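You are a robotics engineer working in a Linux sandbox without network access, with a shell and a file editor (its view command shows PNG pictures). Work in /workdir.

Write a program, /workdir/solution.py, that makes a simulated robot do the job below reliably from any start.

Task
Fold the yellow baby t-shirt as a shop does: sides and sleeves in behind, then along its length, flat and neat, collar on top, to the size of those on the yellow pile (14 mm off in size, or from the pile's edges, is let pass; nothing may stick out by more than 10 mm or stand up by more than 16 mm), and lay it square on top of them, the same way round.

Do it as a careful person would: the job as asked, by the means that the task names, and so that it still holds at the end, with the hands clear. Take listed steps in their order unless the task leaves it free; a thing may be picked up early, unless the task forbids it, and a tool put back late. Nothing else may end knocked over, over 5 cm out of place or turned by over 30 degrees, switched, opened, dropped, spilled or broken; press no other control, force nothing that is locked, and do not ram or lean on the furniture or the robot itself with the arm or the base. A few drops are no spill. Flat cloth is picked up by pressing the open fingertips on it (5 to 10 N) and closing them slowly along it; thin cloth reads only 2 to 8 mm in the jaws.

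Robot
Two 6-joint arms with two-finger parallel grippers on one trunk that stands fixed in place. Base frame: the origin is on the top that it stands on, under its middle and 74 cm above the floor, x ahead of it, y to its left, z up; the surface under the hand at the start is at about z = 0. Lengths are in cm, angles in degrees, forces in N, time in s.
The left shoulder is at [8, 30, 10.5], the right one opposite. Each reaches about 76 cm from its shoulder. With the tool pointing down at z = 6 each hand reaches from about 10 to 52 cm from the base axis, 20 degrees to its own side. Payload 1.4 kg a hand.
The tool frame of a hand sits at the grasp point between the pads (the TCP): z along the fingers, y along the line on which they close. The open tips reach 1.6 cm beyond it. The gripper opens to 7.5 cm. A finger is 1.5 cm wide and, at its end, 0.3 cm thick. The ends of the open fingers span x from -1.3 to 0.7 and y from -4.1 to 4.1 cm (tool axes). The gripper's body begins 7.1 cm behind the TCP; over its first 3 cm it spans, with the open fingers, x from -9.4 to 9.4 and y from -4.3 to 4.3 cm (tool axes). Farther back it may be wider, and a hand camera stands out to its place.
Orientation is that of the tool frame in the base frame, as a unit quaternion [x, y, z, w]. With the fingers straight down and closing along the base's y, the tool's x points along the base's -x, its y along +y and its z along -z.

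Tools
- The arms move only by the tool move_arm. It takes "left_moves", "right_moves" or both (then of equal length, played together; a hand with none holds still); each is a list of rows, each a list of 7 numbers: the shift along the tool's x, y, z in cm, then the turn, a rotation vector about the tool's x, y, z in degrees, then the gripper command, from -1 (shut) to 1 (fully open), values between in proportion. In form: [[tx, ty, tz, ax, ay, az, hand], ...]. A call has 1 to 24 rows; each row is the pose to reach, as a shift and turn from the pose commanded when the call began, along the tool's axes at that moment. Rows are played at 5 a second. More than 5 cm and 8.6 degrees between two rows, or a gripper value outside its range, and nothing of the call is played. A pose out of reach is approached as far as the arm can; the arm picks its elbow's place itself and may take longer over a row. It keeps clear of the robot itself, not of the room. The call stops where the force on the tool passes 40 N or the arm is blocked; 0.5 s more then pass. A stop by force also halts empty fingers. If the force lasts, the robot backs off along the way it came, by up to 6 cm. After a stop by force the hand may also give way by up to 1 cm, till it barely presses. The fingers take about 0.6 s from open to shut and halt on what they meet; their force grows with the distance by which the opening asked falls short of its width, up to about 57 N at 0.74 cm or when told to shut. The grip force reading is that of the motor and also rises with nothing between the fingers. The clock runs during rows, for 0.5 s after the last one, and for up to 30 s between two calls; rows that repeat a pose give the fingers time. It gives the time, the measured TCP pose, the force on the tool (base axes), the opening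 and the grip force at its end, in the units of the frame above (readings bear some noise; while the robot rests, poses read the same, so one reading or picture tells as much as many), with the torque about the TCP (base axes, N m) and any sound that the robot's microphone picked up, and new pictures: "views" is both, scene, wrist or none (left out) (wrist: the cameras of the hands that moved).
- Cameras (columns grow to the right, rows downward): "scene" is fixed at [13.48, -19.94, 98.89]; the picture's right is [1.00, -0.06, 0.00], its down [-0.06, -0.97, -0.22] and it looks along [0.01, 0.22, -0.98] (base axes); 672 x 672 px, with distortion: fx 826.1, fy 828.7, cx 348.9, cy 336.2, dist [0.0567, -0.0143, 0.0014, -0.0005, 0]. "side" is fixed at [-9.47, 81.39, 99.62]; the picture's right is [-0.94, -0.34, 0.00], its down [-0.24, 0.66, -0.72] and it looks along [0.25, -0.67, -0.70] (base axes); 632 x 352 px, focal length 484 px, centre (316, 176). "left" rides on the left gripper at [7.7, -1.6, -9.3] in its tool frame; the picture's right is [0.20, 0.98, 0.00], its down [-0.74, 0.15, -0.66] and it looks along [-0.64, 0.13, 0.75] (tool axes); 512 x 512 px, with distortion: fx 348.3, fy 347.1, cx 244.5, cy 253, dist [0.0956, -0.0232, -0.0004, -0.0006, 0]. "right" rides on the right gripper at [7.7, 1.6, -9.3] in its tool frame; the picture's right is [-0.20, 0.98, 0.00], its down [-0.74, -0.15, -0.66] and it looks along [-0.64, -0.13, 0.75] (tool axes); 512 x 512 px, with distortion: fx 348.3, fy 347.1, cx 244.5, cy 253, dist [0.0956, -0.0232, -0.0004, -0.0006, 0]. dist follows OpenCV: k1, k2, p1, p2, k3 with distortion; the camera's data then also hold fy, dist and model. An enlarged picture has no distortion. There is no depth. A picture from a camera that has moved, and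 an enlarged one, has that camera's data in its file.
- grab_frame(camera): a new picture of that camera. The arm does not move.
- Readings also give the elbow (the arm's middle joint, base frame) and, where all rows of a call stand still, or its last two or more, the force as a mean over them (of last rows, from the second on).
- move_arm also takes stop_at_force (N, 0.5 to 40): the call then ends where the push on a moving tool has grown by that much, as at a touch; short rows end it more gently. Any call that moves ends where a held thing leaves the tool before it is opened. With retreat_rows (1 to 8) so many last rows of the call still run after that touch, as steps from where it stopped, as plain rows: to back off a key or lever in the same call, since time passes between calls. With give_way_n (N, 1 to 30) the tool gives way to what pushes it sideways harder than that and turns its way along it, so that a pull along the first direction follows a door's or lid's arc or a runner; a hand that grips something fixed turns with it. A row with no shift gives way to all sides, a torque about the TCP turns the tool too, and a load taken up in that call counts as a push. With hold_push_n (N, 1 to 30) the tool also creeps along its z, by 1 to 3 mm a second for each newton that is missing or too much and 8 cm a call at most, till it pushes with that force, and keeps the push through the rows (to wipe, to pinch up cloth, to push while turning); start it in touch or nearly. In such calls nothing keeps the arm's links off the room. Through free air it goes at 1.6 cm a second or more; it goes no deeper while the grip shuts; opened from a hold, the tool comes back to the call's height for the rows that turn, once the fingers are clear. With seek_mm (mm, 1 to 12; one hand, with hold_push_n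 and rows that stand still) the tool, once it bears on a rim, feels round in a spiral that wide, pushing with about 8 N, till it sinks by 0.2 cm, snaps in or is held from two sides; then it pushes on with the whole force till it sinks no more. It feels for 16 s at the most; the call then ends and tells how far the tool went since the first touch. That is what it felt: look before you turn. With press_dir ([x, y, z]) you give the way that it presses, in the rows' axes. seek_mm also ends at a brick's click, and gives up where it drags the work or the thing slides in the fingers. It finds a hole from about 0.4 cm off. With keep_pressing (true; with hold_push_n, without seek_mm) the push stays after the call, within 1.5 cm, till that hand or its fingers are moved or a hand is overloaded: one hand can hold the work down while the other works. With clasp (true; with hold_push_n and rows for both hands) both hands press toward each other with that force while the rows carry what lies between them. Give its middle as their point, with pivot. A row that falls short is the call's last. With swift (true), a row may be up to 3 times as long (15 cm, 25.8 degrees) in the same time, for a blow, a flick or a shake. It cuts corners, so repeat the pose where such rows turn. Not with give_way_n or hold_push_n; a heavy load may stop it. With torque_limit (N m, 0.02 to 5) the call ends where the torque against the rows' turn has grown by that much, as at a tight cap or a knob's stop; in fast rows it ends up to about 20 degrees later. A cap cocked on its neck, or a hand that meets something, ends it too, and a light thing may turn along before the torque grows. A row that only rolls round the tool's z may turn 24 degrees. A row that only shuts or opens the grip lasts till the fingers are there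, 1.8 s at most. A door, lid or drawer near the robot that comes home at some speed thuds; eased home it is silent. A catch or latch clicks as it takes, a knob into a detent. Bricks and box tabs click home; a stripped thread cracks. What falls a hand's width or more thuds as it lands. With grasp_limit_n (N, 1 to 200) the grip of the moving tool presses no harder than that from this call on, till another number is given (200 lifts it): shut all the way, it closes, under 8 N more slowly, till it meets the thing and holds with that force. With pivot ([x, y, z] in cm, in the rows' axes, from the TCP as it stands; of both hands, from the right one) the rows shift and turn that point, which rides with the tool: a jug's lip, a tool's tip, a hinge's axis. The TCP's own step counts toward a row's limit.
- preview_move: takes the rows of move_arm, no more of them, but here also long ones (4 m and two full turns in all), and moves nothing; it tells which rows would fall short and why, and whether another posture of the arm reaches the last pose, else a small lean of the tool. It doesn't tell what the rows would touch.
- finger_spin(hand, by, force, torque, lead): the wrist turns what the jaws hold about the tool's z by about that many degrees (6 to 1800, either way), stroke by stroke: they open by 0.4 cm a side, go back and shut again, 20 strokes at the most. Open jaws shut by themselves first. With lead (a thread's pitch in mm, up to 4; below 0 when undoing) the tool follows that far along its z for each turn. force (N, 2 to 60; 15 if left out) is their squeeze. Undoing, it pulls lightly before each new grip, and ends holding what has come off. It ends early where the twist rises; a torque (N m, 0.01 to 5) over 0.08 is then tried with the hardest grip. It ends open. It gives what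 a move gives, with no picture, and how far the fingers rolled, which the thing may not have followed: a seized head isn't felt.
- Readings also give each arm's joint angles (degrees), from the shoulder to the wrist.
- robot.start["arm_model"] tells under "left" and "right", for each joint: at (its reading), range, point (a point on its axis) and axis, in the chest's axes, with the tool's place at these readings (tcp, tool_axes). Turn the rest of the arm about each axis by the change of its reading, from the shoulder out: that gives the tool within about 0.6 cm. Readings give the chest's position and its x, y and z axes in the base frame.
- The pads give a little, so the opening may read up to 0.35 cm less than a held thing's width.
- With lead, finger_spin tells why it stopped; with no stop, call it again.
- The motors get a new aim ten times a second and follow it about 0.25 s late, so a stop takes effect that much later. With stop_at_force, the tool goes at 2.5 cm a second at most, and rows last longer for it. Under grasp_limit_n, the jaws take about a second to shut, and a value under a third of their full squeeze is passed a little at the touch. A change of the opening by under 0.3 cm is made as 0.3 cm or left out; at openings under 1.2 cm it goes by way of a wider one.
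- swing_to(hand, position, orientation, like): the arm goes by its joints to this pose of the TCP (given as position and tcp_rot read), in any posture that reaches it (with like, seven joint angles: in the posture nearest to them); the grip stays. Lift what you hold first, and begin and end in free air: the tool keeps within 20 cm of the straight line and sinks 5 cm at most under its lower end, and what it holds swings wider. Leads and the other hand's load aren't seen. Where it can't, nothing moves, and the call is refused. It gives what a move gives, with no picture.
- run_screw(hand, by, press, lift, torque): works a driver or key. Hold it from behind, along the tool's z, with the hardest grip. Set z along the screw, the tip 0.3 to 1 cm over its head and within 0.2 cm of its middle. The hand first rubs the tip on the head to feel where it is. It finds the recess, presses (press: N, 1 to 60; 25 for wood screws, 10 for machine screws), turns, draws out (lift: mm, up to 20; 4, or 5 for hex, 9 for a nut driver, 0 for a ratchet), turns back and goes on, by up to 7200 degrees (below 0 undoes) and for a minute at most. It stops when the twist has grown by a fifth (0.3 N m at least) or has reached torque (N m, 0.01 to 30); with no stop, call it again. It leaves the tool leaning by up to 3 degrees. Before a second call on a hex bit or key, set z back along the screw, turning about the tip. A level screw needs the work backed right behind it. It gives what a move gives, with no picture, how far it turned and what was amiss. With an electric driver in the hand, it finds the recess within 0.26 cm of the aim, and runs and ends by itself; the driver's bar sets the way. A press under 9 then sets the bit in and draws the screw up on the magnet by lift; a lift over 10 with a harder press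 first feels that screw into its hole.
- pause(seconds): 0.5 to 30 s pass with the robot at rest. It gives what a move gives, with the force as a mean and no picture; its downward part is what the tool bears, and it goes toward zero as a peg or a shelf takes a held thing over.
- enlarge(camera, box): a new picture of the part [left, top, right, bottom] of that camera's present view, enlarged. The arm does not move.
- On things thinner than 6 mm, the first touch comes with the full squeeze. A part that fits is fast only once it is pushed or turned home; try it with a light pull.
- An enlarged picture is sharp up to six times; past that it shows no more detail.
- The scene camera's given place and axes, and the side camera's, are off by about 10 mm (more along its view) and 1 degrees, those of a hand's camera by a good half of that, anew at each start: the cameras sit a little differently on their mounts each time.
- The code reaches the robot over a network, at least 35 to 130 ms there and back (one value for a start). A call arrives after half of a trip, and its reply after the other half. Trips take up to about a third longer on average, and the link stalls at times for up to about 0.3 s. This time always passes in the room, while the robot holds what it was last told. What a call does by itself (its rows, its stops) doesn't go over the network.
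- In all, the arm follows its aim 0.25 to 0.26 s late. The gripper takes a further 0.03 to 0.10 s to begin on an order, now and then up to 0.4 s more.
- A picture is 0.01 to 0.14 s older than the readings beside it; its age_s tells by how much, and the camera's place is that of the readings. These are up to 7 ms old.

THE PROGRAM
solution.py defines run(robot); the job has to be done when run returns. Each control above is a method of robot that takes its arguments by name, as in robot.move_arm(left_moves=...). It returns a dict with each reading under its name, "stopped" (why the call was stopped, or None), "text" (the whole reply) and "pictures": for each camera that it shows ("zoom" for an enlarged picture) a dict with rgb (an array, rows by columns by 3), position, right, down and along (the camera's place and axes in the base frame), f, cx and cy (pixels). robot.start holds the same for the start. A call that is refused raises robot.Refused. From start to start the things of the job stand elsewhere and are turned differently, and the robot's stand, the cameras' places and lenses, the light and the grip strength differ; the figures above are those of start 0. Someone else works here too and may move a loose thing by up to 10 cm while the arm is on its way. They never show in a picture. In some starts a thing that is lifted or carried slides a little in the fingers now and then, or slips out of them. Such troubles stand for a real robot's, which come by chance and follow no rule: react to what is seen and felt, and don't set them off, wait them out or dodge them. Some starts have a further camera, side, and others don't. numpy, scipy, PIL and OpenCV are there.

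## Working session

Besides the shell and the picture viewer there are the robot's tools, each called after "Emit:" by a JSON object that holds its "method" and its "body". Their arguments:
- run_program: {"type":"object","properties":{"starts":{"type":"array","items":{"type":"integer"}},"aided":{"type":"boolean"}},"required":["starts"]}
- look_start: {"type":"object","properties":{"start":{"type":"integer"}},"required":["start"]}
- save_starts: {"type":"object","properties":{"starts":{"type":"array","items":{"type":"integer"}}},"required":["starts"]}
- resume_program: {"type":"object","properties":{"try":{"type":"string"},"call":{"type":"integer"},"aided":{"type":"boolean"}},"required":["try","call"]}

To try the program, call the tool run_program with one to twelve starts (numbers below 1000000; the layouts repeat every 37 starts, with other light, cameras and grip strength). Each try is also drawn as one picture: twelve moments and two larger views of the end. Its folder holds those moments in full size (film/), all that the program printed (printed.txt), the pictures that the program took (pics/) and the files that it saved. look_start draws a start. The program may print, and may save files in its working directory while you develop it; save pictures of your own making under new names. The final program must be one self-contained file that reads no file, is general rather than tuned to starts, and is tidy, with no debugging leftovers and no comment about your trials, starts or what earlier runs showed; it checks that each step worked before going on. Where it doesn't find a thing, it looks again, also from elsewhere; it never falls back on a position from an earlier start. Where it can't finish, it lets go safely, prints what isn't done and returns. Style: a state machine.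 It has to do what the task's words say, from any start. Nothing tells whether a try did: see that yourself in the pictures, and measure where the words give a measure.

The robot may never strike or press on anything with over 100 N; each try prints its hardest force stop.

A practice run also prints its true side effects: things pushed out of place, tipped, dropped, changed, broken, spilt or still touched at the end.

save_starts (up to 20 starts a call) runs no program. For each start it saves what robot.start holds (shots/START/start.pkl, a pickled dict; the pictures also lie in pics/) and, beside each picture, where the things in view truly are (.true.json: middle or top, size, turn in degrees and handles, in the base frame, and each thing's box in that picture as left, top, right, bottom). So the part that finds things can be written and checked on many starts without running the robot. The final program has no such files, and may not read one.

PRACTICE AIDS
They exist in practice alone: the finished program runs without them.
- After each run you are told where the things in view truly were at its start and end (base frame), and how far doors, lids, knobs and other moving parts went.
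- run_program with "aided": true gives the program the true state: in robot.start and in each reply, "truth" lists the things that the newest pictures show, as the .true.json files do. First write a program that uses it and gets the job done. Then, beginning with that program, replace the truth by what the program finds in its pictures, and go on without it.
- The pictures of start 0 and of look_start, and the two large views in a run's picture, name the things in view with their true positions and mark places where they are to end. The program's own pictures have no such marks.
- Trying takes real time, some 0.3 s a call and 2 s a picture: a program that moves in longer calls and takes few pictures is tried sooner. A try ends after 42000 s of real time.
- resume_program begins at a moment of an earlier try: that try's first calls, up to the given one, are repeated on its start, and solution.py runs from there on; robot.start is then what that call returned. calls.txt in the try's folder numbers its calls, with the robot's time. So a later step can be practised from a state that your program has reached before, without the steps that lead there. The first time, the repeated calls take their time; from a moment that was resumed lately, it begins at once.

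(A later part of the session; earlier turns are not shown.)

```bash
cd /workdir && ls && cat src/motion.py
```

```text
dev
pics
runs
shots
solution.py
src
start0
tmp
import copy
import re

import cv2
import numpy as np
from scipy import ndimage, optimize
from scipy.spatial.transform import Rotation

HANDS = ("left", "right")
SIDE = {"left": 1, "right": -1}
OTHER = {"left": "right", "right": "left"}
PILE_HALF, PILE_HEIGHT = np.array([8.15, 8.9]), 6


class Trouble(Exception):
    """A step did not go as it should."""


# ---------------------------------------------------------------- geometry

def heading(degrees):
    angle = np.radians(degrees)
    return np.stack([np.cos(angle), np.sin(angle)], -1)


def bearing(vector):
    vector = np.asarray(vector)
    return np.degrees(np.arctan2(vector[..., 1], vector[..., 0]))


def wrap(degrees, period=360):
    return (degrees + period / 2) % period - period / 2


def unit(vector):
    return np.asarray(vector) / max(np.linalg.norm(vector), 1e-9)


def at(point, height):
    return np.array([point[0], point[1], height], float)


def distance(a, b):
    return float(np.linalg.norm(np.subtract(a, b)))


class Frame:
    """Coordinates on the table: across to the left, and along toward the collar."""

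    def __init__(self, origin, angle):
        self.origin, self.angle = np.array(origin, float), float(angle)
        self.up, self.left = heading(angle), heading(angle + 90)

    def point(self, across, along):
        return self.origin + np.multiply.outer(across, self.left) + np.multiply.outer(along, self.up)

    def local(self, points):
        return (np.asarray(points) - self.origin) @ np.array([self.left, self.up]).T

    def shifted(self, across, along, turn=0):
        return Frame(self.point(across, along), self.angle + turn)

    def side(self, hand):
        """The sign of across on this hand's side."""
        return SIDE[hand] * np.sign(self.left[1])


# ---------------------------------------------------------------- arms

DOWN = Rotation.from_quat([0, 1, 0, 0])
TIP = np.array([0, 0, 1.6])
# Balls (x, y, z, radius) round the left hand, from its fingertips, in tool axes.
HAND_BALLS = np.array([[-.5, 3, -4.6, 2.5], [-.5, -3, -4.6, 2.5], [-7, 3.5, -9, 2.5], [-7, -3.5, -9, 2.5],
                       [-2.5, 0, -10, 4], [8.7, -1.8, -12.4, 1.6], [-4.6, 0, -17, 4.2]])
RADII = np.r_[HAND_BALLS[:, 3], 4, 5.2, 3.8, 3.8, 7, 4.5, 4.5, 5]
# Capsules (end, end, radius) round the left half of the robot's fixed parts.
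BODY = (((.8, 0, 0), (-.3, 0, 5.7), 5.4), ((-.3, 0, 5.7), (-9, 0, 39), 3.2),
        ((6, 30, 0), (6, 30, 11.8), 6.5), ((5.5, 23.6, 3.5), (5.5, 36.4, 3.5), 5.4))
FARTHEST_X = 55.5


def tool_rotation(turns):
    """Tool orientations from rows of (yaw, lean of the fingers along x, along y)."""
    yaw, along_x, along_y = np.radians(np.atleast_2d(turns)).T
    zero = 0 * yaw
    return (Rotation.from_rotvec(np.c_[along_y, -along_x, zero])
            * Rotation.from_rotvec(np.c_[zero, zero, yaw]) * DOWN)


def tool_turns(rotation):
    """The inverse of tool_rotation."""
    fingers = rotation.apply([0, 0, 1])
    lean = np.degrees(np.arccos(np.clip(-fingers[2], -1, 1))) * unit(fingers[:2])
    upright = (tool_rotation([0, *lean])[0] * DOWN.inv()).inv() * rotation
    return np.r_[bearing(-upright.apply([1, 0, 0])), lean]


def body_gap(balls):
    centres = balls[:, :9].copy()
    centres[..., 1] = np.abs(centres[..., 1])
    gap = np.inf
    for start, end, radius in BODY:
        axis = np.subtract(end, start)
        share = np.clip((centres - start) @ axis / (axis @ axis), 0, 1)
        apart = np.linalg.norm(centres - start - share[..., None] * axis, axis=-1)
        gap = np.minimum(gap, (apart - radius - RADII[:9]).min(-1))
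    return gap


def arm_gap(balls, others):
    squares = (balls ** 2).sum(-1)[..., None] + (others ** 2).sum(-1) - 2 * balls @ others.T
    return (np.sqrt(np.maximum(squares, 0)) - RADII[:, None] - RADII).min((-1, -2))


class Arm:
    """Closed-form kinematics of one arm."""

    def __init__(self, model, chest):
        joints = [0, 1, 3, 4, 5, 6]
        point, axis = np.array(model["point"]) + chest, np.array(model["axis"])
        axes = np.array(model["tool_axes"]).T
        tip = np.array(model["tcp"]) + chest + axes @ TIP
        wrist = point[6] + axis[6] * ((point[5] - point[6]) @ axis[6])
        self.range = np.array(model["range"])[joints]
        self.base = point[0][:2]
        self.wrist = axes.T @ (wrist - tip) * [1, 0, 1]
        chain = np.array([[distance(p[:2], self.base), p[2]] for p in (point[1], point[3], point[4], wrist)])
        self.shoulder, self.links = chain[0], np.linalg.norm(np.diff(chain, axis=0), axis=1)
        self.sign = np.round([axis[0][2], 1, 1, 1, axis[5][0], axis[6][2]])
        self.zero = np.zeros(6)
        self.zero = np.array(model["at"])[joints] - self.solve(tip, axes[None])[0][0]

    def radial(self, point):
        return bearing(np.asarray(point)[..., :2] - self.base)

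    def solve(self, tip, axes):
        """Joint angles, their least margin to a limit, and the balls round the arm."""
        upper, fore, last = self.links
        wrist = tip + axes @ self.wrist
        reach = np.linalg.norm(wrist[:, :2] - self.base, axis=1)
        out = (wrist[:, :2] - self.base) / reach[:, None]
        fingers = axes[:, :, 2]
        sideways = fingers[:, 1] * out[:, 0] - fingers[:, 0] * out[:, 1]
        pitch = np.arctan2(fingers[:, 2], (fingers[:, :2] * out).sum(1))
        pitch -= 2 * np.pi * (pitch > np.pi / 2)
        knuckle = np.c_[reach - last * np.cos(pitch), wrist[:, 2] - last * np.sin(pitch)]
        span = knuckle - self.shoulder
        cosine = ((span ** 2).sum(1) - upper ** 2 - fore ** 2) / (2 * upper * fore)
        bend = np.arccos(np.clip(cosine, -1, 1))
        rise = np.arctan2(span[:, 1], span[:, 0]) + np.arctan2(fore * np.sin(bend), upper + fore * np.cos(bend))
        normal = np.c_[-np.sin(pitch)[:, None] * out, np.cos(pitch)]
        roll = np.arctan2(-(axes[:, :, 1] * normal).sum(1), -(axes[:, :, 0] * normal).sum(1))
        angles = np.degrees(np.c_[np.arctan2(out[:, 1], out[:, 0]), -rise, bend, rise - bend - pitch,
                                  np.arcsin(np.clip(sideways, -1, 1)), roll]) * self.sign + self.zero
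        margin = np.minimum(angles - self.range[:, 0], self.range[:, 1] - angles).min(1)
        margin = np.minimum.reduce([margin, 300 * (.995 - np.abs(cosine)), 4 * (reach - 5)])
        elbow = self.shoulder + upper * np.c_[np.cos(rise), np.sin(rise)]
        shoulder, elbow, knuckle = (np.c_[self.base + p[:, :1] * out, p[:, 1]]
                                    for p in (0 * elbow + self.shoulder, elbow, knuckle))
        hand = tip + (axes @ (HAND_BALLS[:, :3] * [1, np.sign(self.base[1]), 1]).T).transpose(0, 2, 1)
        links = [wrist + 6 * normal, knuckle, .7 * knuckle + .3 * elbow, .4 * knuckle + .6 * elbow, elbow,
                 .7 * elbow + .3 * shoulder, .45 * elbow + .55 * shoulder, .2 * elbow + .8 * shoulder]
        return angles, margin, np.concatenate([hand, np.stack(links, 1)], 1)


# ---------------------------------------------------------------- planning and moving

# Weights on straying from the wished yaw, lean along the jaws' line, and lean across it.
FREE, LOOSE, HOLD, TOUCH = (0, .1, .1), (.1, .1, .1), (1, .4, .4), (4, 40, 4)
YAW_STEPS, LEAN_STEPS = np.arange(-180, 180, 15.), np.arange(-40, 41, 8.)
STRAYS = np.stack(np.meshgrid(YAW_STEPS, LEAN_STEPS, LEAN_STEPS, indexing="ij"), -1)


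class Stop:
    """A place on a hand's path: fingertips, the line the jaws close on, and the fingers' lean."""

    def __init__(self, tip, jaws=None, firm=FREE, lean=(0, 0), speed=22):
        self.tip, self.lean = np.array(tip, float), np.array(lean, float)
        self.jaws, self.firm, self.speed = jaws, firm, speed


class Plan:
    """Nodes (tip, yaw, lean) for each hand; marks are the nodes of the stops."""

    def __init__(self, nodes, speeds, marks, cost, clash):
        self.nodes, self.speeds, self.marks, self.cost, self.clash = nodes, speeds, marks, cost, clash
        self.done = 0

    @property
    def feasible(self):
        return self.clash < .8


class Motion:
    """Plans hand orientations that keep the arms clear, and plays the paths."""

    def __init__(self, robot):
        self.robot, self.reading = robot, robot.start
        chest = np.array(robot.start["chest position"])
        self.arm = {h: Arm(robot.start["arm_model"][h], chest) for h in HANDS}
        self.aim = {h: self.measured(h) for h in HANDS}
        self.grip = {h: self.opening(h) for h in HANDS}
        self.pile, self.pile_top = None, PILE_HEIGHT

    def tip(self, hand):
        rotation = Rotation.from_quat(self.reading[hand + "_tcp_rot"])
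        return np.array(self.reading[hand + "_position"]) + rotation.apply(TIP)

    def opening(self, hand):
        return self.reading[hand + "_opening"]

    def measured(self, hand):
        return np.r_[self.tip(hand), tool_turns(Rotation.from_quat(self.reading[hand + "_tcp_rot"]))]

    def balls(self, hand, node):
        return self.arm[hand].solve(node[:3], tool_rotation(node[3:]).as_matrix())[2][0]

    def plan(self, paths):
        """paths gives equally many stops for each hand that moves."""
        steps, marks = [], []
        for i in range(len(next(iter(paths.values())))):
            count = 1
            for hand, path in paths.items():
                way = distance(path[i].tip, path[i - 1].tip if i else self.aim[hand][:3])
                free = FREE in (path[i].firm, path[max(i - 1, 0)].firm)
                count = max(count, int(np.ceil(way / 5)), 4 * (free and (i == 0 or way > 8)))
            steps.append(count)
            marks.append(sum(steps))
        wishes = {h: self.wishes(h, path, marks) for h, path in paths.items()}
        options = {h: [self.options(h, *node) for node in zip(*wishes[h])] for h in paths}
        balls = {h: [self.balls(h, self.aim[h])] * marks[-1] if h not in paths else None for h in HANDS}
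        best = None
        for first in paths:
            nodes, costs, trial = {}, {}, dict(balls)
            for hand in (first, OTHER[first], first) if len(paths) == 2 else (first,):
                nodes[hand], trial[hand], costs[hand] = self.search(
                    hand, wishes[hand][0], options[hand], trial[OTHER[hand]])
            cost, clash = sum(c[0] for c in costs.values()), max(c[1] for c in costs.values())
            if best is None or cost < best.cost:
                speeds = np.repeat([stop.speed for stop in paths[first]], steps)
                best = Plan(nodes, speeds, marks, cost, clash)
            if clash <= 0:
                break
        return best

    def wishes(self, hand, path, marks):
        """The wished node, and its weights, at each step of the path."""
        arm, start, steps = self.arm[hand], self.aim[hand], np.arange(1, marks[-1] + 1)
        stops = np.array([np.r_[start[:3], start[4:]]] + [
            np.r_[s.tip, s.lean + np.clip(2 * (s.tip[2] - 13), 0, 50) * heading(arm.radial(s.tip))] for s in path])
        nodes = np.array([np.interp(steps, [0] + marks, column) for column in stops.T]).T
        places, yaws, before = [0], [start[3]], None
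        for stop, mark in zip(path, marks):
            if stop.jaws is not None or mark == marks[-1]:
                yaw = arm.radial(stop.tip) if stop.jaws is None else stop.jaws + 90
                held = before is not None and FREE not in (before.firm, stop.firm)
                places.append(mark)
                yaws.append(yaws[-1] + (wrap(stop.jaws - before.jaws) if held else wrap(yaw - yaws[-1], 180)))
                before = stop
        firm = np.array([FREE] + [stop.firm for stop in path])
        ahead = np.searchsorted(marks, steps) + 1
        weights = np.where(np.isin(steps, marks)[:, None], firm[ahead], np.minimum(firm[ahead], firm[ahead - 1]))
        return np.insert(nodes, 3, np.interp(steps, places, yaws), axis=1), weights

    def options(self, hand, node, weights):
        """Cost, clearance and balls of every orientation near the wished one."""
        strays = STRAYS.reshape(-1, 3)
        usable = np.flatnonzero(np.abs(wrap(strays[:, 0], 180)) <= (45 if weights[0] else 90))
        _, margin, balls = self.arm[hand].solve(node[:3], tool_rotation(node[3:] + strays[usable]).as_matrix())
        keep = margin >= min(-3, np.sort(margin)[-30])
        usable, strays, margin, balls = usable[keep], strays[usable[keep]], margin[keep], balls[keep]
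        under = balls[:, 2:12, 2] - RADII[2:12]
        if self.pile is not None:
            beyond = np.abs(self.pile.local(balls[:, 2:12, :2])) - PILE_HALF
            beside = np.linalg.norm(np.maximum(beyond, 0), axis=-1) - RADII[2:12] - 2
            under = np.minimum(under, np.maximum(beside, under - self.pile_top - 1.5))
        gap = np.minimum.reduce([body_gap(balls), under.min(1) + .5, (margin - 2) / 2,
                                 FARTHEST_X - (balls[..., 0] + RADII).max(1) + 1.5])
        along = (strays[:, 1:] * heading(node[3] + strays[:, 0] + 90)).sum(1)
        across = (strays[:, 1:] ** 2).sum(1) - along ** 2
        cost = (weights[0] * (wrap(strays[:, 0], 180) / 20) ** 2 + (weights[1] * along ** 2 + weights[2] * across) / 400
                + .1 * (wrap(node[3] + strays[:, 0] - self.arm[hand].radial(node)) / 90) ** 2)
        return usable, cost, gap, balls

    def search(self, hand, wishes, options, others):
        """The cheapest smooth chain of orientations, by dynamic programming."""
        yaw_change = np.abs(wrap(YAW_STEPS[:, None] - YAW_STEPS))
        lean_cost = ((LEAN_STEPS[:, None] - LEAN_STEPS) / 16) ** 2
        changes = ((yaw_change / 45) ** 2 + 1e4 * (yaw_change > 60), lean_cost, lean_cost)
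        total = np.full(STRAYS.shape[:3], 1e6)
        total[tuple(np.array(total.shape) // 2)] = 0
        tables, gaps = [], []
        for k, (usable, cost, gap, balls) in enumerate(options):
            if others is not None:
                gap = np.minimum(gap, arm_gap(balls, others[k]) - .5)
            for axis, change in enumerate(changes):
                total = np.moveaxis((np.moveaxis(total, axis, -1)[..., None] + change).min(-2), -1, axis)
            own = np.full(total.size, 1e5)
            own[usable] = cost + 4 * np.maximum(0, 1.5 - gap) ** 2
            total = total + own.reshape(total.shape)
            tables.append(total)
            gaps.append(gap)
        nodes, balls, clash, onward = [], [], -np.inf, 0
        for k in reversed(range(len(options))):
            best = np.argmin(tables[k] + onward)
            i, j, m = np.unravel_index(best, total.shape)
            onward = changes[0][i][:, None, None] + changes[1][j][:, None] + changes[2][m]
            option = min(np.searchsorted(options[k][0], best), len(gaps[k]) - 1)
            nodes.insert(0, wishes[k] + np.r_[0, 0, 0, STRAYS[i, j, m]])
            balls.insert(0, options[k][3][option])
            clash = max(clash, -gaps[k][option] if options[k][0][option] == best else 99)
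        nodes = np.array([self.aim[hand]] + nodes)
        nodes[:, 3] = np.degrees(np.unwrap(np.radians(nodes[:, 3])))
        return nodes, balls, (total.min(), clash)

    def play(self, plan, upto=-1, **options):
        """Go on along a plan up to one of its stops."""
        if not plan.feasible:
            raise Trouble("no clear path for the arms")
        first, last = plan.done, plan.marks[upto]
        nodes = {h: np.vstack([self.aim[h], n[first + 1:last + 1]]) for h, n in plan.nodes.items()}
        for n in nodes.values():
            n[0, 3] = n[1, 3] + wrap(n[0, 3] - n[1, 3])
        rows = np.full(last - first, 1e-3)
        for n in nodes.values():
            change = np.diff(n, axis=0)
            rows = np.maximum.reduce([rows, np.linalg.norm(change[:, :3], axis=1) * 5 / plan.speeds[first:last],
                                      np.linalg.norm(change[:, 3:], axis=1) / (22 if options.get("swift") else 7.5)])
        clock = np.r_[0, np.cumsum(rows)]
        ends = clock[[0] + [m - first for m in plan.marks if first < m <= last]]
        times = np.concatenate([np.linspace(a, b, int(np.ceil(b - a)) + 1)[1:] for a, b in zip(ends, ends[1:])])
        plan.done = last
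        self.send({h: np.array([np.interp(times, clock, c) for c in n.T]).T for h, n in nodes.items()}, **options)

    def go(self, paths, **options):
        self.play(self.plan(paths), **options)

    def shift(self, shifts, rows=1, **options):
        """A short straight move with the orientation kept."""
        self.send({h: self.aim[h] + np.linspace(0, np.r_[by, 0, 0, 0], rows + 1)[1:] for h, by in shifts.items()},
                  **options)

    def send(self, nodes, opening=None, over=1, views="none", **options):
        """Play nodes as rows; the jaws go to the opening over the first rows."""
        detours = 0
        while count := len(next(iter(nodes.values()))):
            moves, grips = {}, {}
            for hand, n in nodes.items():
                n, back = n[:24], tool_rotation(self.aim[hand][3:])[0].inv()
                rotation = tool_rotation(n[:, 3:])
                shift = back.apply(n[:, :3] - rotation.apply(TIP) - self.aim[hand][:3]) + TIP
                grips[hand] = np.interp(np.arange(len(n)) + 1, [0, over],
                                        [self.grip[hand], self.grip[hand] if opening is None else opening])
                moves[hand + "_moves"] = np.c_[shift, (back * rotation).as_rotvec(degrees=True),
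                                               np.clip(grips[hand] / 3.75 - 1, -1, 1)].tolist()
            try:
                self.reading = self.robot.move_arm(**moves, **options, views=views if count <= 24 else "none")
            except self.robot.Refused as refusal:
                raise Trouble(f"move refused: {refusal}")
            short = re.search(r"out of reach[^\n]*?row (\d+)", self.reading["text"])
            for hand, n in nodes.items():
                self.aim[hand] = self.measured(hand) if short or self.reading["stopped"] else n[:24][-1].copy()
                self.grip[hand] = grips[hand][-1]
            if self.reading["stopped"]:
                raise Trouble(self.reading["stopped"])
            if not short:
                nodes = {h: n[24:] for h, n in nodes.items()}
                continue
            detours, row = detours + 1, int(short.group(1))
            if row >= count and all(distance(self.tip(h), n[-1, :3]) < 1.5 for h, n in nodes.items()):
                return
            if detours > 3:
                raise Trouble("a pose is out of reach")
            nodes = self.rejoined({h: n[min(row + 1, count - 1):] for h, n in nodes.items()})

    def rejoined(self, nodes):
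        """Nodes with rows put before them that lead there from the present pose."""
        steps = {}
        for hand, n in nodes.items():
            self.aim[hand][3] = n[0, 3] + wrap(self.aim[hand][3] - n[0, 3])
            steps[hand] = n[0] - self.aim[hand]
        rows = 1 + int(max(max(np.linalg.norm(s[:3]) / 3, np.linalg.norm(s[3:]) / 7) for s in steps.values()))
        return {h: np.vstack([np.linspace(self.aim[h], n[0], rows + 1)[1:], n[1:]]) for h, n in nodes.items()}
```

```bash
cd /workdir && cat src/vision.py
```

```text
from motion import *

# ---------------------------------------------------------------- pictures

UNSEEN, TABLE, CLOTH, OTHER_THING, GREY = range(5)
FINGER_POINT = np.array([.6, .15, 1.6])
CLOTH_HEIGHT = .4


def colour_labels(rgb):
    """Sort pixels by their hue, with the wood of the table as the colour reference."""
    smooth = cv2.GaussianBlur(rgb.astype(np.float32), (0, 0), 1)
    red, green, blue = np.log(smooth + 4).transpose(2, 0, 1)
    cold, warm = green - red, green - blue
    dim = smooth.max(2) < .42 * np.percentile(smooth.max(2), 75)
    off_wood = cold + .45 * warm + .075
    wood = ~dim & (cold < -.1) & (warm > .1) & (warm < .55) & (np.abs(off_wood) < .13)
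    wood_warm = .3
    if wood.mean() > .05:
        off_wood, wood_warm = off_wood - np.median(off_wood[wood]), np.median(warm[wood])
    labels = np.full(cold.shape, OTHER_THING, np.uint8)
    labels[(warm > .05) & (off_wood > -.08) & ((off_wood < .065) | (cold < -.14))] = TABLE
    labels[(np.hypot(cold, warm) < .13) | dim] = GREY
    labels[(warm > .37 + wood_warm / 2) & (off_wood > .1) & (cold < -.06) & (smooth.max(2) > 30)] = CLOTH
    return labels


class View:
    """A picture with its camera."""

    def __init__(self, picture):
        self.rgb, self.position = picture["rgb"], np.array(picture["position"], float)
        self.axes = np.array([picture["right"], picture["down"], picture["along"]], float)
        self.lens = np.array([[picture["f"], 0, picture["cx"]], [0, picture.get("fy", picture["f"]), picture["cy"]],
                              [0, 0, 1]], float)
        self.dist = np.array(picture.get("dist", np.zeros(5)), float)
        self.labels = colour_labels(self.rgb)

    def moved(self, change, pivot=None):
        """The view with its camera shifted (cm) and turned (degrees) about a point."""
        other, turn = copy.copy(self), Rotation.from_rotvec(change[3:], degrees=True)
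        pivot = self.position if pivot is None else pivot
        other.position, other.axes = pivot + turn.apply(self.position - pivot) + change[:3], turn.apply(self.axes)
        return other

    def blank(self, frame, half, height):
        """Leave out what a box standing on the table covers in the picture."""
        steps = np.linspace(-1, 1, 9)
        across, along, up = (a.ravel() for a in np.meshgrid(steps * half[0], steps * half[1], (0, height)))
        points = np.c_[frame.point(across, along), up]
        points = points[(points - self.position) @ self.axes[2] > 2]
        if len(points):
            hull = cv2.convexHull(np.clip(self.pixels(points), -2000, 2000).astype(np.int32))
            cv2.fillConvexPoly(self.labels, hull, GREY)
        return self

    def pixels(self, points):
        local = (points - self.position) @ self.axes.T
        flat = local[..., :2] / np.maximum(local[..., 2:], 1e-3)
        square = np.minimum((flat ** 2).sum(-1, keepdims=True), 2)
        flat = flat * (1 + self.dist[0] * square + self.dist[1] * square ** 2)
        return flat * np.diag(self.lens)[:2] + self.lens[:2, 2]

    def rays(self, pixels):
        flat = cv2.undistortPoints(np.array(pixels, float).reshape(-1, 1, 2), self.lens, self.dist)[:, 0]
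        return np.c_[flat, np.ones(len(flat))]

    def ground(self, rays, height):
        """Where rays meet a level plane."""
        rays = rays @ self.axes
        return self.position[:2] + rays[:, :2] * (height - self.position[2]) / np.minimum(rays[:, 2:], -.05)


class Calibration:
    """The scene camera's true place, from points that a wrist camera has also found."""

    def __init__(self, picture):
        self.given, self.rays, self.points, self.change = View(picture), [], [], np.zeros(6)
        self.given.rgb = self.given.labels = None

    def add(self, view, seen, true):
        local = (seen - view.position) @ view.axes.T
        self.rays.append(local / local[2])
        self.points.append(true)
        rays, points = np.array(self.rays), np.array(self.points)

        def misses(change):
            miss = self.given.moved(change).ground(rays, points[:, 2:]) - points[:, :2]
            return np.r_[np.arcsinh(miss.ravel() / .3), change / [1.2, 1.2, 3, 1.2, 1.2, 1.2]]

        self.change = optimize.least_squares(misses, self.change).x

    def view(self, picture):
        return View(picture).moved(self.change)


def fingertip_pixel(view, expected):
    """The point of the dark finger that reaches up into a wrist picture near the expected pixel."""
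    left, top = np.maximum(np.round(expected).astype(int) - [45, 45], 0)
    patch = cv2.GaussianBlur(view.rgb[top:top + 130, left:left + 90].max(2), (0, 0), 1)
    dark = patch < (np.percentile(patch[:40], 30) + np.percentile(patch[90:], 15)) / 2
    parts = ndimage.label(dark)[0]
    rows, columns = np.nonzero(parts == np.argmax(np.bincount(parts[-1], minlength=2)[1:]) + 1)
    if len(rows) < 400 or rows.min() < 3:
        return None
    return np.array([left + columns[rows <= rows.min() + 2].mean(), top + rows.min()])


def mount_error(view, position, rotation, opening):
    """How far a wrist camera sits from its given place, in its own axes, told by the fingertips."""
    tips = position + rotation.apply((FINGER_POINT + [0, opening / 2, 0]) * [[1, 1, 1], [1, -1, 1]])
    seen = [fingertip_pixel(view, pixel) for pixel in view.pixels(tips)]
    if any(pixel is None for pixel in seen):
        return None
    fit = optimize.least_squares(lambda shift: np.r_[
        (view.pixels(tips - shift @ view.axes) - seen).ravel() / 2, shift / .6], np.zeros(3))
    return fit.x if fit.cost < 15 else None


# ---------------------------------------------------------------- the table from above

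CELL = .2
GRID = np.stack(np.meshgrid(np.arange(-8, 64, CELL), np.arange(-68, 68, CELL), indexing="ij"), -1)


def cells(points):
    return np.moveaxis((np.asarray(points)[..., :2] - GRID[0, 0]) / CELL, -1, 0)


def look_up(grid, points, order=0):
    return ndimage.map_coordinates(grid, cells(points), order=order, mode="nearest")


def disc(radius):
    return cv2.getStructuringElement(cv2.MORPH_ELLIPSE, (2 * round(radius / CELL) + 1,) * 2)


def grown(mask, radius):
    return cv2.dilate(mask.astype(np.uint8), disc(radius)) > 0


def shrunk(mask, radius):
    return ~grown(~mask, radius)


class Map:
    """Labels and colours on a level plane; each view fills in what is still hidden."""

    def __init__(self, views, height=CLOTH_HEIGHT):
        self.height, self.labels = height, np.full(GRID.shape[:2], UNSEEN, np.uint8)
        self.rgb, self.view = np.zeros((*GRID.shape[:2], 3), np.uint8), views[0]
        for view in views:
            self.add(view)

    def add(self, view):
        points = np.dstack([GRID, np.full(GRID.shape[:2], self.height)])
        pixels = view.pixels(points).astype(np.float32)
        labels = cv2.remap(view.labels, pixels, None, cv2.INTER_NEAREST)
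        labels[np.linalg.norm(GRID - view.position[:2], axis=-1) > 2.2 * (view.position[2] - self.height)] = UNSEEN
        hidden = grown(shrunk(np.isin(self.labels, (UNSEEN, GREY)), 2.5), 3)
        fill = (self.labels == UNSEEN) | (hidden & ~np.isin(labels, (UNSEEN, GREY)))
        self.labels[fill] = labels[fill]
        self.rgb[fill] = cv2.remap(view.rgb, pixels, None, cv2.INTER_LINEAR)[fill]

    def far_edge(self):
        """How far ahead the table is seen to end; endless where the picture ends first."""
        middle = self.labels[:, np.abs(GRID[0, :, 1]) < 20]
        seen, top = (middle != UNSEEN).mean(1), np.isin(middle, (TABLE, CLOTH)).mean(1)
        beyond = (GRID[:, 0, 0] > 35) & (seen > .2) & (top < .3 * seen)
        return GRID[np.argmax(beyond), 0, 0] if beyond.any() else np.inf

    def shapes(self):
        """The pieces of yellow cloth, largest first; a print on them counts as cloth."""
        cloth = grown(shrunk(self.labels == CLOTH, .2), .2)
        plain = grown(shrunk((self.labels == TABLE) & ~grown(cloth, .2), .4), .6)
        parts, count = ndimage.label(~plain & ~cloth & (self.labels != UNSEEN))
        small = np.bincount(parts.ravel()) * CELL ** 2 < 70
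        prints = small[parts] & shrunk(grown(cloth, 4), 4)
        parts, count = ndimage.label(ndimage.binary_fill_holes(cloth | grown(shrunk(prints, .2), .4) & ~plain))
        areas = np.bincount(parts.ravel()) * CELL ** 2
        return [Shape(parts == i, self) for i in np.argsort(-areas[1:]) + 1 if areas[i] > 60]


class Shape:
    """One piece of cloth on a map."""

    def __init__(self, mask, table):
        self.mask, self.map = mask, table
        self.area, self.centre = mask.sum() * CELL ** 2, GRID[mask].mean(0)
        self.gap = cv2.GaussianBlur(CELL * np.where(mask, .5 - ndimage.distance_transform_edt(mask),
                                                    ndimage.distance_transform_edt(~mask) - .5), (0, 0), 1)
        contour = max(cv2.findContours(mask.astype(np.uint8), cv2.RETR_EXTERNAL, cv2.CHAIN_APPROX_NONE)[0], key=len)
        ring = ndimage.gaussian_filter1d(GRID[contour[:, 0, 1], contour[:, 0, 0]], 1.5, axis=0, mode="wrap")
        along = np.r_[0, np.cumsum(np.linalg.norm(np.diff(ring, axis=0), axis=1))]
        ring = np.array([np.interp(np.arange(0, along[-1], .25), along, column) for column in ring.T]).T
        tangent = bearing(np.roll(ring, -2, 0) - np.roll(ring, 2, 0))
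        self.outward = heading(tangent - 90)
        self.outline = ring + CELL / 2 * self.outward
        self.hidden = grown(shrunk(np.isin(table.labels, (UNSEEN, GREY)) & ~mask, .6), 1.2)
        self.seen = ~look_up(self.hidden, self.outline)

    def gaps(self, points):
        """Distance outside the outline; below zero inside."""
        return look_up(self.gap, points, 1)

    def farthest(self, direction):
        return self.outline[np.argmax(self.outline @ direction)]

    def edge(self, start, direction):
        """Where a line from inside leaves the cloth."""
        line = start + np.arange(0, 30, .05)[:, None] * direction
        inside = np.flatnonzero(self.gaps(line) < 0)
        return line[inside[-1] if len(inside) else 0]

    def top(self):
        """The top of a stack, without the sides that the camera sees below it."""
        eye = self.map.view.position
        foot = GRID + (eye[:2] - GRID) * (self.map.height - 1) / (eye[2] - 1)
        mask = self.mask & look_up(self.mask | self.hidden, foot)
        return Shape(mask, self.map) if mask.sum() > .3 * self.mask.sum() else self

    def print_frame(self):
        """Where the print shows, and which way is up by it: the duck sits above blue waves."""
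        red, green, blue = np.log(self.map.rgb + 4.).transpose(2, 0, 1)
        spots = shrunk(self.mask, .4) & (green > np.median(green[self.mask]) - .5)
        pale = spots & (green - blue < .45 * np.median((green - blue)[self.mask]))
        white = shrunk(pale & (green > np.median(green[self.mask]) + .08), .2)
        waves = pale & (green < np.median(green[self.mask]) + .05) & (red - green < .04) & ~grown(white, .6)
        if white.sum() * CELL ** 2 < .5:
            return None
        centre = GRID[white].mean(0)
        below = GRID[waves].mean(0) if waves.sum() * CELL ** 2 > .3 else self.centre
        return Frame(centre, bearing(centre - below))

    def straight_run(self, start, step, longest=10):
        """How far the outline goes on straight from one of its points."""
        points = np.take(self.outline, start + step * np.arange(2, 4 * longest + 1), axis=0, mode="wrap")
        for count in range(4, len(points)):
            if np.abs((points[:count] - points[0]) @ heading(bearing(points[count] - points[0]) + 90)).max() > .5:
                break
        return (count + 2) / 4

    def cuffs(self):
        """Corners with a stitch line along a short end and a long straight side: (score, corner, end, side)."""
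        ring, shade = self.outline, np.log(self.map.rgb[..., :2].sum(2) + 10.)
        bend = wrap(bearing(np.roll(ring, -6, 0) - ring) - bearing(ring - np.roll(ring, 6, 0)))
        found = []
        for i in np.flatnonzero((bend == ndimage.maximum_filter1d(bend, 11, mode="wrap")) & (bend > 40) & self.seen):
            for step in (1, -1):
                end, side = (unit(ring[(i + far) % len(ring)] - ring[(i + near) % len(ring)])
                             for near, far in ((2 * step, 9 * step), (-2 * step, -14 * step)))
                inward = heading(bearing(end) + 90 * step)
                depths, runs = np.meshgrid(np.arange(.5, 2.6, .1), np.arange(.4, 2.2, .2))
                valley = 0
                for skew in (-.25, 0, .25):
                    spots = (ring[(i + 2 * step) % len(ring)] + runs[..., None] * end
                             + (depths + skew * (runs - 1.3))[..., None] * inward)
                    profile = look_up(shade, spots, 1)
                    dips = np.minimum(profile[:, :-8], profile[:, 8:]) - profile[:, 4:-4]
                    valley = max(valley, np.percentile(dips, 25, axis=0).max())
                score = ((.2 + min(valley / .06, 1)) * (min(self.straight_run(i, -step), 8) / 8) ** 2
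                         * (1 if self.straight_run(i, step) < 9 else .3) * (1 if abs(end @ side) < .6 else .3))
                found.append((score, ring[i], end, side))
        return found

    def both_cuffs(self, frame):
        """The likeliest cuff far out on each side of a frame, its left one first."""
        found, pair = self.cuffs(), []
        for sign in (1, -1):
            widest = (sign * frame.local(self.outline)[:, 0]).max()
            pair.append(max(found, key=lambda c: (c[0] + .1) * np.exp((sign * frame.local(c[1])[0] - widest) / 4)))
        return pair


# ---------------------------------------------------------------- fitting outlines

class Pattern:
    """A symmetric outline, from named edges of its left half that run from the hem to the collar."""

    def __init__(self, *edges):
        points, normals, names = [], [], []
        for name, start, end in edges:
            count = max(2, round(distance(start, end) / .8))
            points += list(np.linspace(start, end, 2 * count + 1)[1::2])
            normals += [heading(bearing(np.subtract(end, start)) - 90)] * count
            names += [name] * count
        self.points, self.normals = (np.vstack([half, np.multiply(half, [-1, 1])]) for half in (points, normals))
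        self.names = np.array(names * 2)

    def misses(self, shape, frame):
        """How far each point of the pattern lies outside the cloth."""
        return shape.gaps(frame.point(*self.points.T))

    def fit(self, shape, angles=np.arange(0, 360, 10), trusted=None):
        """The frame in which the pattern, or its trusted edges, best matches the cloth."""
        use = np.isin(self.names, trusted or self.names)
        points, normals = self.points[use], self.normals[use]
        shifts = np.stack(np.meshgrid(*[np.arange(-12, 12.1, 1.2)] * 2), -1).reshape(-1, 1, 2)
        trials = []
        for angle in angles:
            frame = Frame(shape.centre, angle)
            frame = Frame(frame.point(*-self.points.mean(0)), angle)
            outer, inner = (frame.point(*(points + depth * normals)[::2].T) + shifts for depth in (1, -1))
            miss = np.abs(look_up(shape.gap, outer) - 1) + np.abs(look_up(shape.gap, inner) + 1)
            cost = np.where(look_up(shape.hidden, outer), 2, np.minimum(miss, 4)).mean(1)
            trials.append((cost.min(), *(frame.origin + shifts[np.argmin(cost), 0]), angle))

        def misses(pose):
            spots = Frame(pose[:2], pose[2]).point(*points.T)
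            return np.r_[np.where(look_up(shape.hidden, spots), .6, shape.gaps(spots)), (pose - guess) / 30]

        fits = []
        for _, *guess in sorted(trials)[:3]:
            pose = np.array(guess)
            for scale in (1, .4):
                fit = optimize.least_squares(misses, pose, loss="cauchy", f_scale=scale, x_scale=[1, 1, 4])
                pose = fit.x
            fits.append((fit.cost, *pose))
        _, x, y, angle = min(fits)
        return Frame((x, y), angle)

    def share(self, shape, frame, names=None, side=0, within=1.3):
        """The share of the visible points of some edges that lie on the outline."""
        use = np.isin(self.names, names or self.names) & (side * self.points[:, 0] >= 0)
        use &= ~look_up(shape.hidden, frame.point(*self.points.T))
        return np.mean(np.abs(self.misses(shape, frame)[use]) < within) if use.any() else 0


def register(view, tip, shape, reach, search):
    """Lay a wrist view over a shape: the corrected view, its shift at the fingertips, and how well it fits."""
    height = shape.map.height
    cloth = ndimage.binary_fill_holes(cv2.morphologyEx((view.labels == CLOTH).astype(np.uint8), cv2.MORPH_OPEN,
                                                       np.ones((5, 5), np.uint8)))
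    bare = cv2.erode(((view.labels != GREY) & ~cloth).astype(np.uint8), np.ones((7, 7), np.uint8)) > 0
    edge = cloth & ~ndimage.binary_erosion(cloth, border_value=1) & ndimage.binary_dilation(bare, iterations=7)
    lattice = np.zeros_like(cloth)
    lattice[4::9, 4::9] = True

    def rays_of(mask, every=1):
        pixels = np.argwhere(mask)[::every, ::-1]
        rays = view.rays(pixels) if len(pixels) else np.zeros((0, 3))
        return rays[np.linalg.norm(view.ground(rays, height) - tip[:2], axis=1) < reach]

    edges, inside, outside = rays_of(edge, 3), rays_of(cloth & lattice), rays_of(bare & lattice)
    if len(edges) < 20:
        return view, np.zeros(2), 0
    shifts = np.stack(np.meshgrid(*[np.arange(-search, search + .1, .5)] * 2), -1).reshape(-1, 1, 2)
    cost = .01 * (shifts[:, 0] ** 2).sum(1) / search
    for rays, low, high, sign in ((edges, -1.5, 1.5, 1), (inside, 0, 1.5, 1), (outside, -1.5, 0, 1)):
        if len(rays):
            spots = view.ground(rays, height) + shifts
            miss = np.abs(np.clip(look_up(shape.gap, spots), low, high))
            cost = cost + np.where(look_up(shape.hidden, spots), .4 * (low < 0 < high), miss).mean(1)
    change = np.r_[shifts[np.argmin(cost), 0], 0, 0, 0, 0]
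    guess, spread = change.copy(), np.array([1, 1, .4, 3, 3, 3])
    edges = edges[~look_up(shape.hidden, view.moved(change, tip).ground(edges, height))]
    if len(edges) < 20:
        return view, np.zeros(2), 0
    weights = np.sqrt(40 / len(edges))

    def misses(change):
        return shape.gaps(view.moved(change, tip).ground(edges, height))

    for scale in (.8, .3):
        change = optimize.least_squares(lambda c: np.r_[
            weights * np.sign(misses(c)) * np.sqrt(np.log1p((misses(c) / scale) ** 2)), (c - guess) / spread],
            change, x_scale=spread).x
    return view.moved(change, tip), change[:2], np.mean(np.abs(misses(change)) < .4)
```

```bash
cd /workdir && cat src/hands.py
```

```text
from vision import *

# ---------------------------------------------------------------- handling cloth

STEADY = (1, 1, 1)
EMPTY = .1
HOVER, PRESS = 2.2, -.8
WIDE = 7.5
PARK = np.array([15, 50, 14])


class Grip:
    """Where a hand takes the cloth: a point on its edge, the way into it, and how deep."""

    def __init__(self, point, inward, bite=2, opening=4, jaws=None, floor=0):
        self.point, self.inward, self.opening, self.floor = np.array(point), np.array(inward), opening, floor
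        self.jaws = bearing(inward) if jaws is None else jaws
        self.spot = self.point + self.inward * (bite - opening / 2 if jaws is None else bite)
        self.held = self.point + self.inward * bite
        self.sweep = self.inward * opening / 4 * (jaws is None)

    def approach(self, hover=HOVER):
        """Stops high above the cloth, twice just over it for a look and a correction, and pressing on it."""
        over = Stop(at(self.spot, self.floor + hover), self.jaws, TOUCH, speed=14)
        return [Stop(at(self.spot, self.floor + 8), self.jaws), over, over,
                Stop(at(self.spot, self.floor + PRESS), self.jaws, TOUCH, speed=9)]


def arc(start, end, jaws, rise, rest, swing=0, tilt=0, lean=0, roll=0):
    """Stops that carry a held edge over in a bow."""
    middle, way, radius = (start + end) / 2, unit(end - start), distance(start, end) / 2
    return [Stop(at(middle - way * radius * np.cos(np.pi * share) + swing * np.sin(np.pi * share),
                    .4 + (rest - .4) * share + rise * radius * np.sin(np.pi * share)),
                 jaws + roll * share, STEADY, lean - way * tilt * share, speed=14) for share in (.2, .4, .6, .8, 1)]


def leaving(stop, way):
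    """Two stops that lead opened fingers off the cloth."""
    return [Stop(stop.tip + at(way, .3 * np.linalg.norm(way)), stop.jaws, STEADY, stop.lean, speed=10),
            Stop(stop.tip + at(1.7 * way, 6), stop.jaws, HOLD, .7 * stop.lean)]


def in_turn(grips, first, lean):
    """Approaches for two grips so close that only one hand at a time can stand upright."""
    paths = {}
    for hand, grip in grips.items():
        _, _, over, down = grip.approach(3.5)
        wait = Stop(at(grip.spot - 7 * grip.inward, grip.floor + 7), grip.jaws, HOLD, 30 * grip.inward)
        aside = Stop(at(grip.spot + grip.sweep, grip.floor + 1.6), grip.jaws, STEADY, lean * grip.inward, speed=9)
        paths[hand] = [wait, over, down, aside, aside, aside] if hand == first else [wait] * 4 + [over, down]
    return paths


class Hands(Motion):
    """Looking, pinching and pressing."""

    def __init__(self, robot):
        super().__init__(robot)
        self.calibration = Calibration(robot.start["pictures"]["scene"])
        self.mount = {h: np.zeros(3) for h in HANDS}

    def park(self):
        """Both arms out to their sides, clear of the scene camera's view."""
        places = {h: PARK * [1, SIDE[h], 1] for h in HANDS}
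        paths = {h: [Stop(at(self.aim[h], max(self.aim[h][2], 13)), self.aim[h][3] + 90, LOOSE, self.aim[h][4:] / 2),
                     Stop((28, 36 * SIDE[h], 15)), Stop(places[h])]
                 for h in HANDS if distance(self.aim[h][:3], places[h]) > 2}
        if paths:
            self.go(paths)

    def scene(self):
        return self.calibration.view(self.robot.grab_frame(camera="scene")["pictures"]["scene"])

    def wrist(self, hand):
        """The view of a hand's camera after the last move, set right by the fingertips in it."""
        view = View(self.reading.get("pictures", {}).get(hand) or self.robot.grab_frame(camera=hand)["pictures"][hand])
        error = mount_error(view, np.array(self.reading[hand + "_position"]),
                            Rotation.from_quat(self.reading[hand + "_tcp_rot"]), self.opening(hand))
        if error is not None:
            self.mount[hand] = error
        return view.moved(np.r_[self.mount[hand] @ view.axes, 0, 0, 0])

    def overlook(self, hand, point):
        """The view of a hand's camera from straight above a point."""
        plans = []
        for turn in (90, -90, 130, -130):
            way = heading(self.arm[hand].radial(point) + turn)
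            plan = self.plan({hand: [Stop(at(point - 3 * way, 14), bearing(way) + 90, STEADY, 34 * way)]})
            downward = -tool_rotation(plan.nodes[hand][-1, 3:])[0].apply([-.64, 0, .75])[2]
            plans.append((plan.cost + 500 * (1 - downward), turn, plan))
        self.play(min(plans)[2], opening=WIDE, views="wrist")
        return self.wrist(hand)

    def offset(self, hand, shape):
        """How far the cloth near a hovering hand lies from where the scene picture had it."""
        view, tip = self.wrist(hand).blank(self.pile, PILE_HALF + 1.5, PILE_HEIGHT + .5), self.tip(hand)
        _, shift, fit = register(view, tip, shape, 9, 4)
        if fit < .7:
            return np.zeros(2)
        self.calibration.add(shape.map.view, at(tip[:2] + shift, shape.map.height), at(tip, shape.map.height))
        return -shift

    def confirm(self, shape):
        """Make sure that the cloth still lies where it was seen."""
        now = Map([self.scene()], shape.map.height)
        probes = shape.outline[shape.seen], shape.outward[shape.seen]
        inside, outside = (look_up(now.labels, probes[0] + depth * probes[1]) for depth in (-1.5, 1.5))
        before = look_up(shape.map.labels, probes[0] + 1.5 * probes[1])
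        if np.mean((inside == TABLE) | ((outside == CLOTH) & (before == TABLE))) > .12:
            raise Trouble("the shirt has been moved")

    def take(self, plan, grips, shape):
        """Pinch at the plan's fourth stop, shifted to where the wrist cameras see the cloth."""
        self.play(plan, 1, opening=max(g.opening for g in grips.values()), views="wrist")
        self.confirm(shape)
        for hand in grips:
            plan.nodes[hand][plan.done:, :2] += self.offset(hand, shape) + self.aim[hand][:2] - self.tip(hand)[:2]
        self.play(plan, 3)
        self.pinch(grips)

    def take_in_turn(self, plan, grips, first, shape=None):
        self.play(plan, 1, opening=grips[first].opening)
        if shape:
            self.confirm(shape)
        for hand, stop in ((first, 2), (OTHER[first], 5)):
            self.play(plan, stop)
            self.pinch({hand: grips[hand]})

    def pinch(self, grips):
        """Close pressing fingers along the cloth; where they stay empty, reach a little farther in."""
        for attempt in range(3):
            if attempt:
                self.shift({h: (0, 0, 0) for h in grips}, opening=max(g.opening for g in grips.values()))
                self.shift({h: at(.4 * g.inward - g.sweep, 3) for h, g in grips.items()}, rows=2)
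                self.shift({h: at(.4 * g.inward, -3.1) for h, g in grips.items()}, rows=3)
            self.shift({h: at(g.sweep, 0) for h, g in grips.items()}, rows=2, opening=0, over=2)
            grips = {h: g for h, g in grips.items() if self.opening(h) < EMPTY}
            if not grips:
                return
        raise Trouble("the fingers do not get hold of the cloth")

    def let_go(self, plan, opening=2):
        """Carry on to the last stop but two, open the fingers there, and lead them away."""
        self.play(plan, -3)
        self.shift({h: (0, 0, 0) for h in plan.nodes}, opening=opening)
        self.play(plan)

    def drag_plan(self, moves, height, high=8):
        """Open fingertips press on something and draw it along; moves are (start, end, jaws, turn)."""
        return self.plan({h: [Stop(at(start, height + high), jaws), Stop(at(start, height + 4), jaws, TOUCH, speed=14),
                              Stop(at(start, height), jaws, TOUCH, speed=9),
                              Stop(at(end, height), jaws + turn, TOUCH, speed=9),
                              Stop(at(end, height + high), jaws + turn, HOLD)]
                          for h, (start, end, jaws, turn) in moves.items()})

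    def drag(self, start, end, height, turn=0):
        """Draw something along with the hand and jaws' line that suit best."""
        plans = [self.drag_plan({h: (start, end, self.arm[h].radial(start) + way, turn)}, height)
                 for h in HANDS if distance(self.arm[h].base, start) < 55 for way in (90, 0)]
        self.play(min(plans, key=lambda plan: plan.cost), opening=WIDE)

    def dab(self, frame, spots, floor, opening):
        """Press two fingertips down at each of some places given in a frame."""
        hand = min(HANDS, key=lambda h: abs(distance(self.arm[h].base, frame.origin) - 30))
        jaws = frame.angle + 90
        path = [Stop(at(frame.point(*spots[0]), floor + 8), jaws)]
        for spot in spots:
            path += [Stop(at(frame.point(*spot), floor + height), jaws, HOLD, speed=speed)
                     for height, speed in ((4, 22), (0, 14), (-.05, 1), (4, 22))]
        self.go({hand: path}, opening=opening)
```

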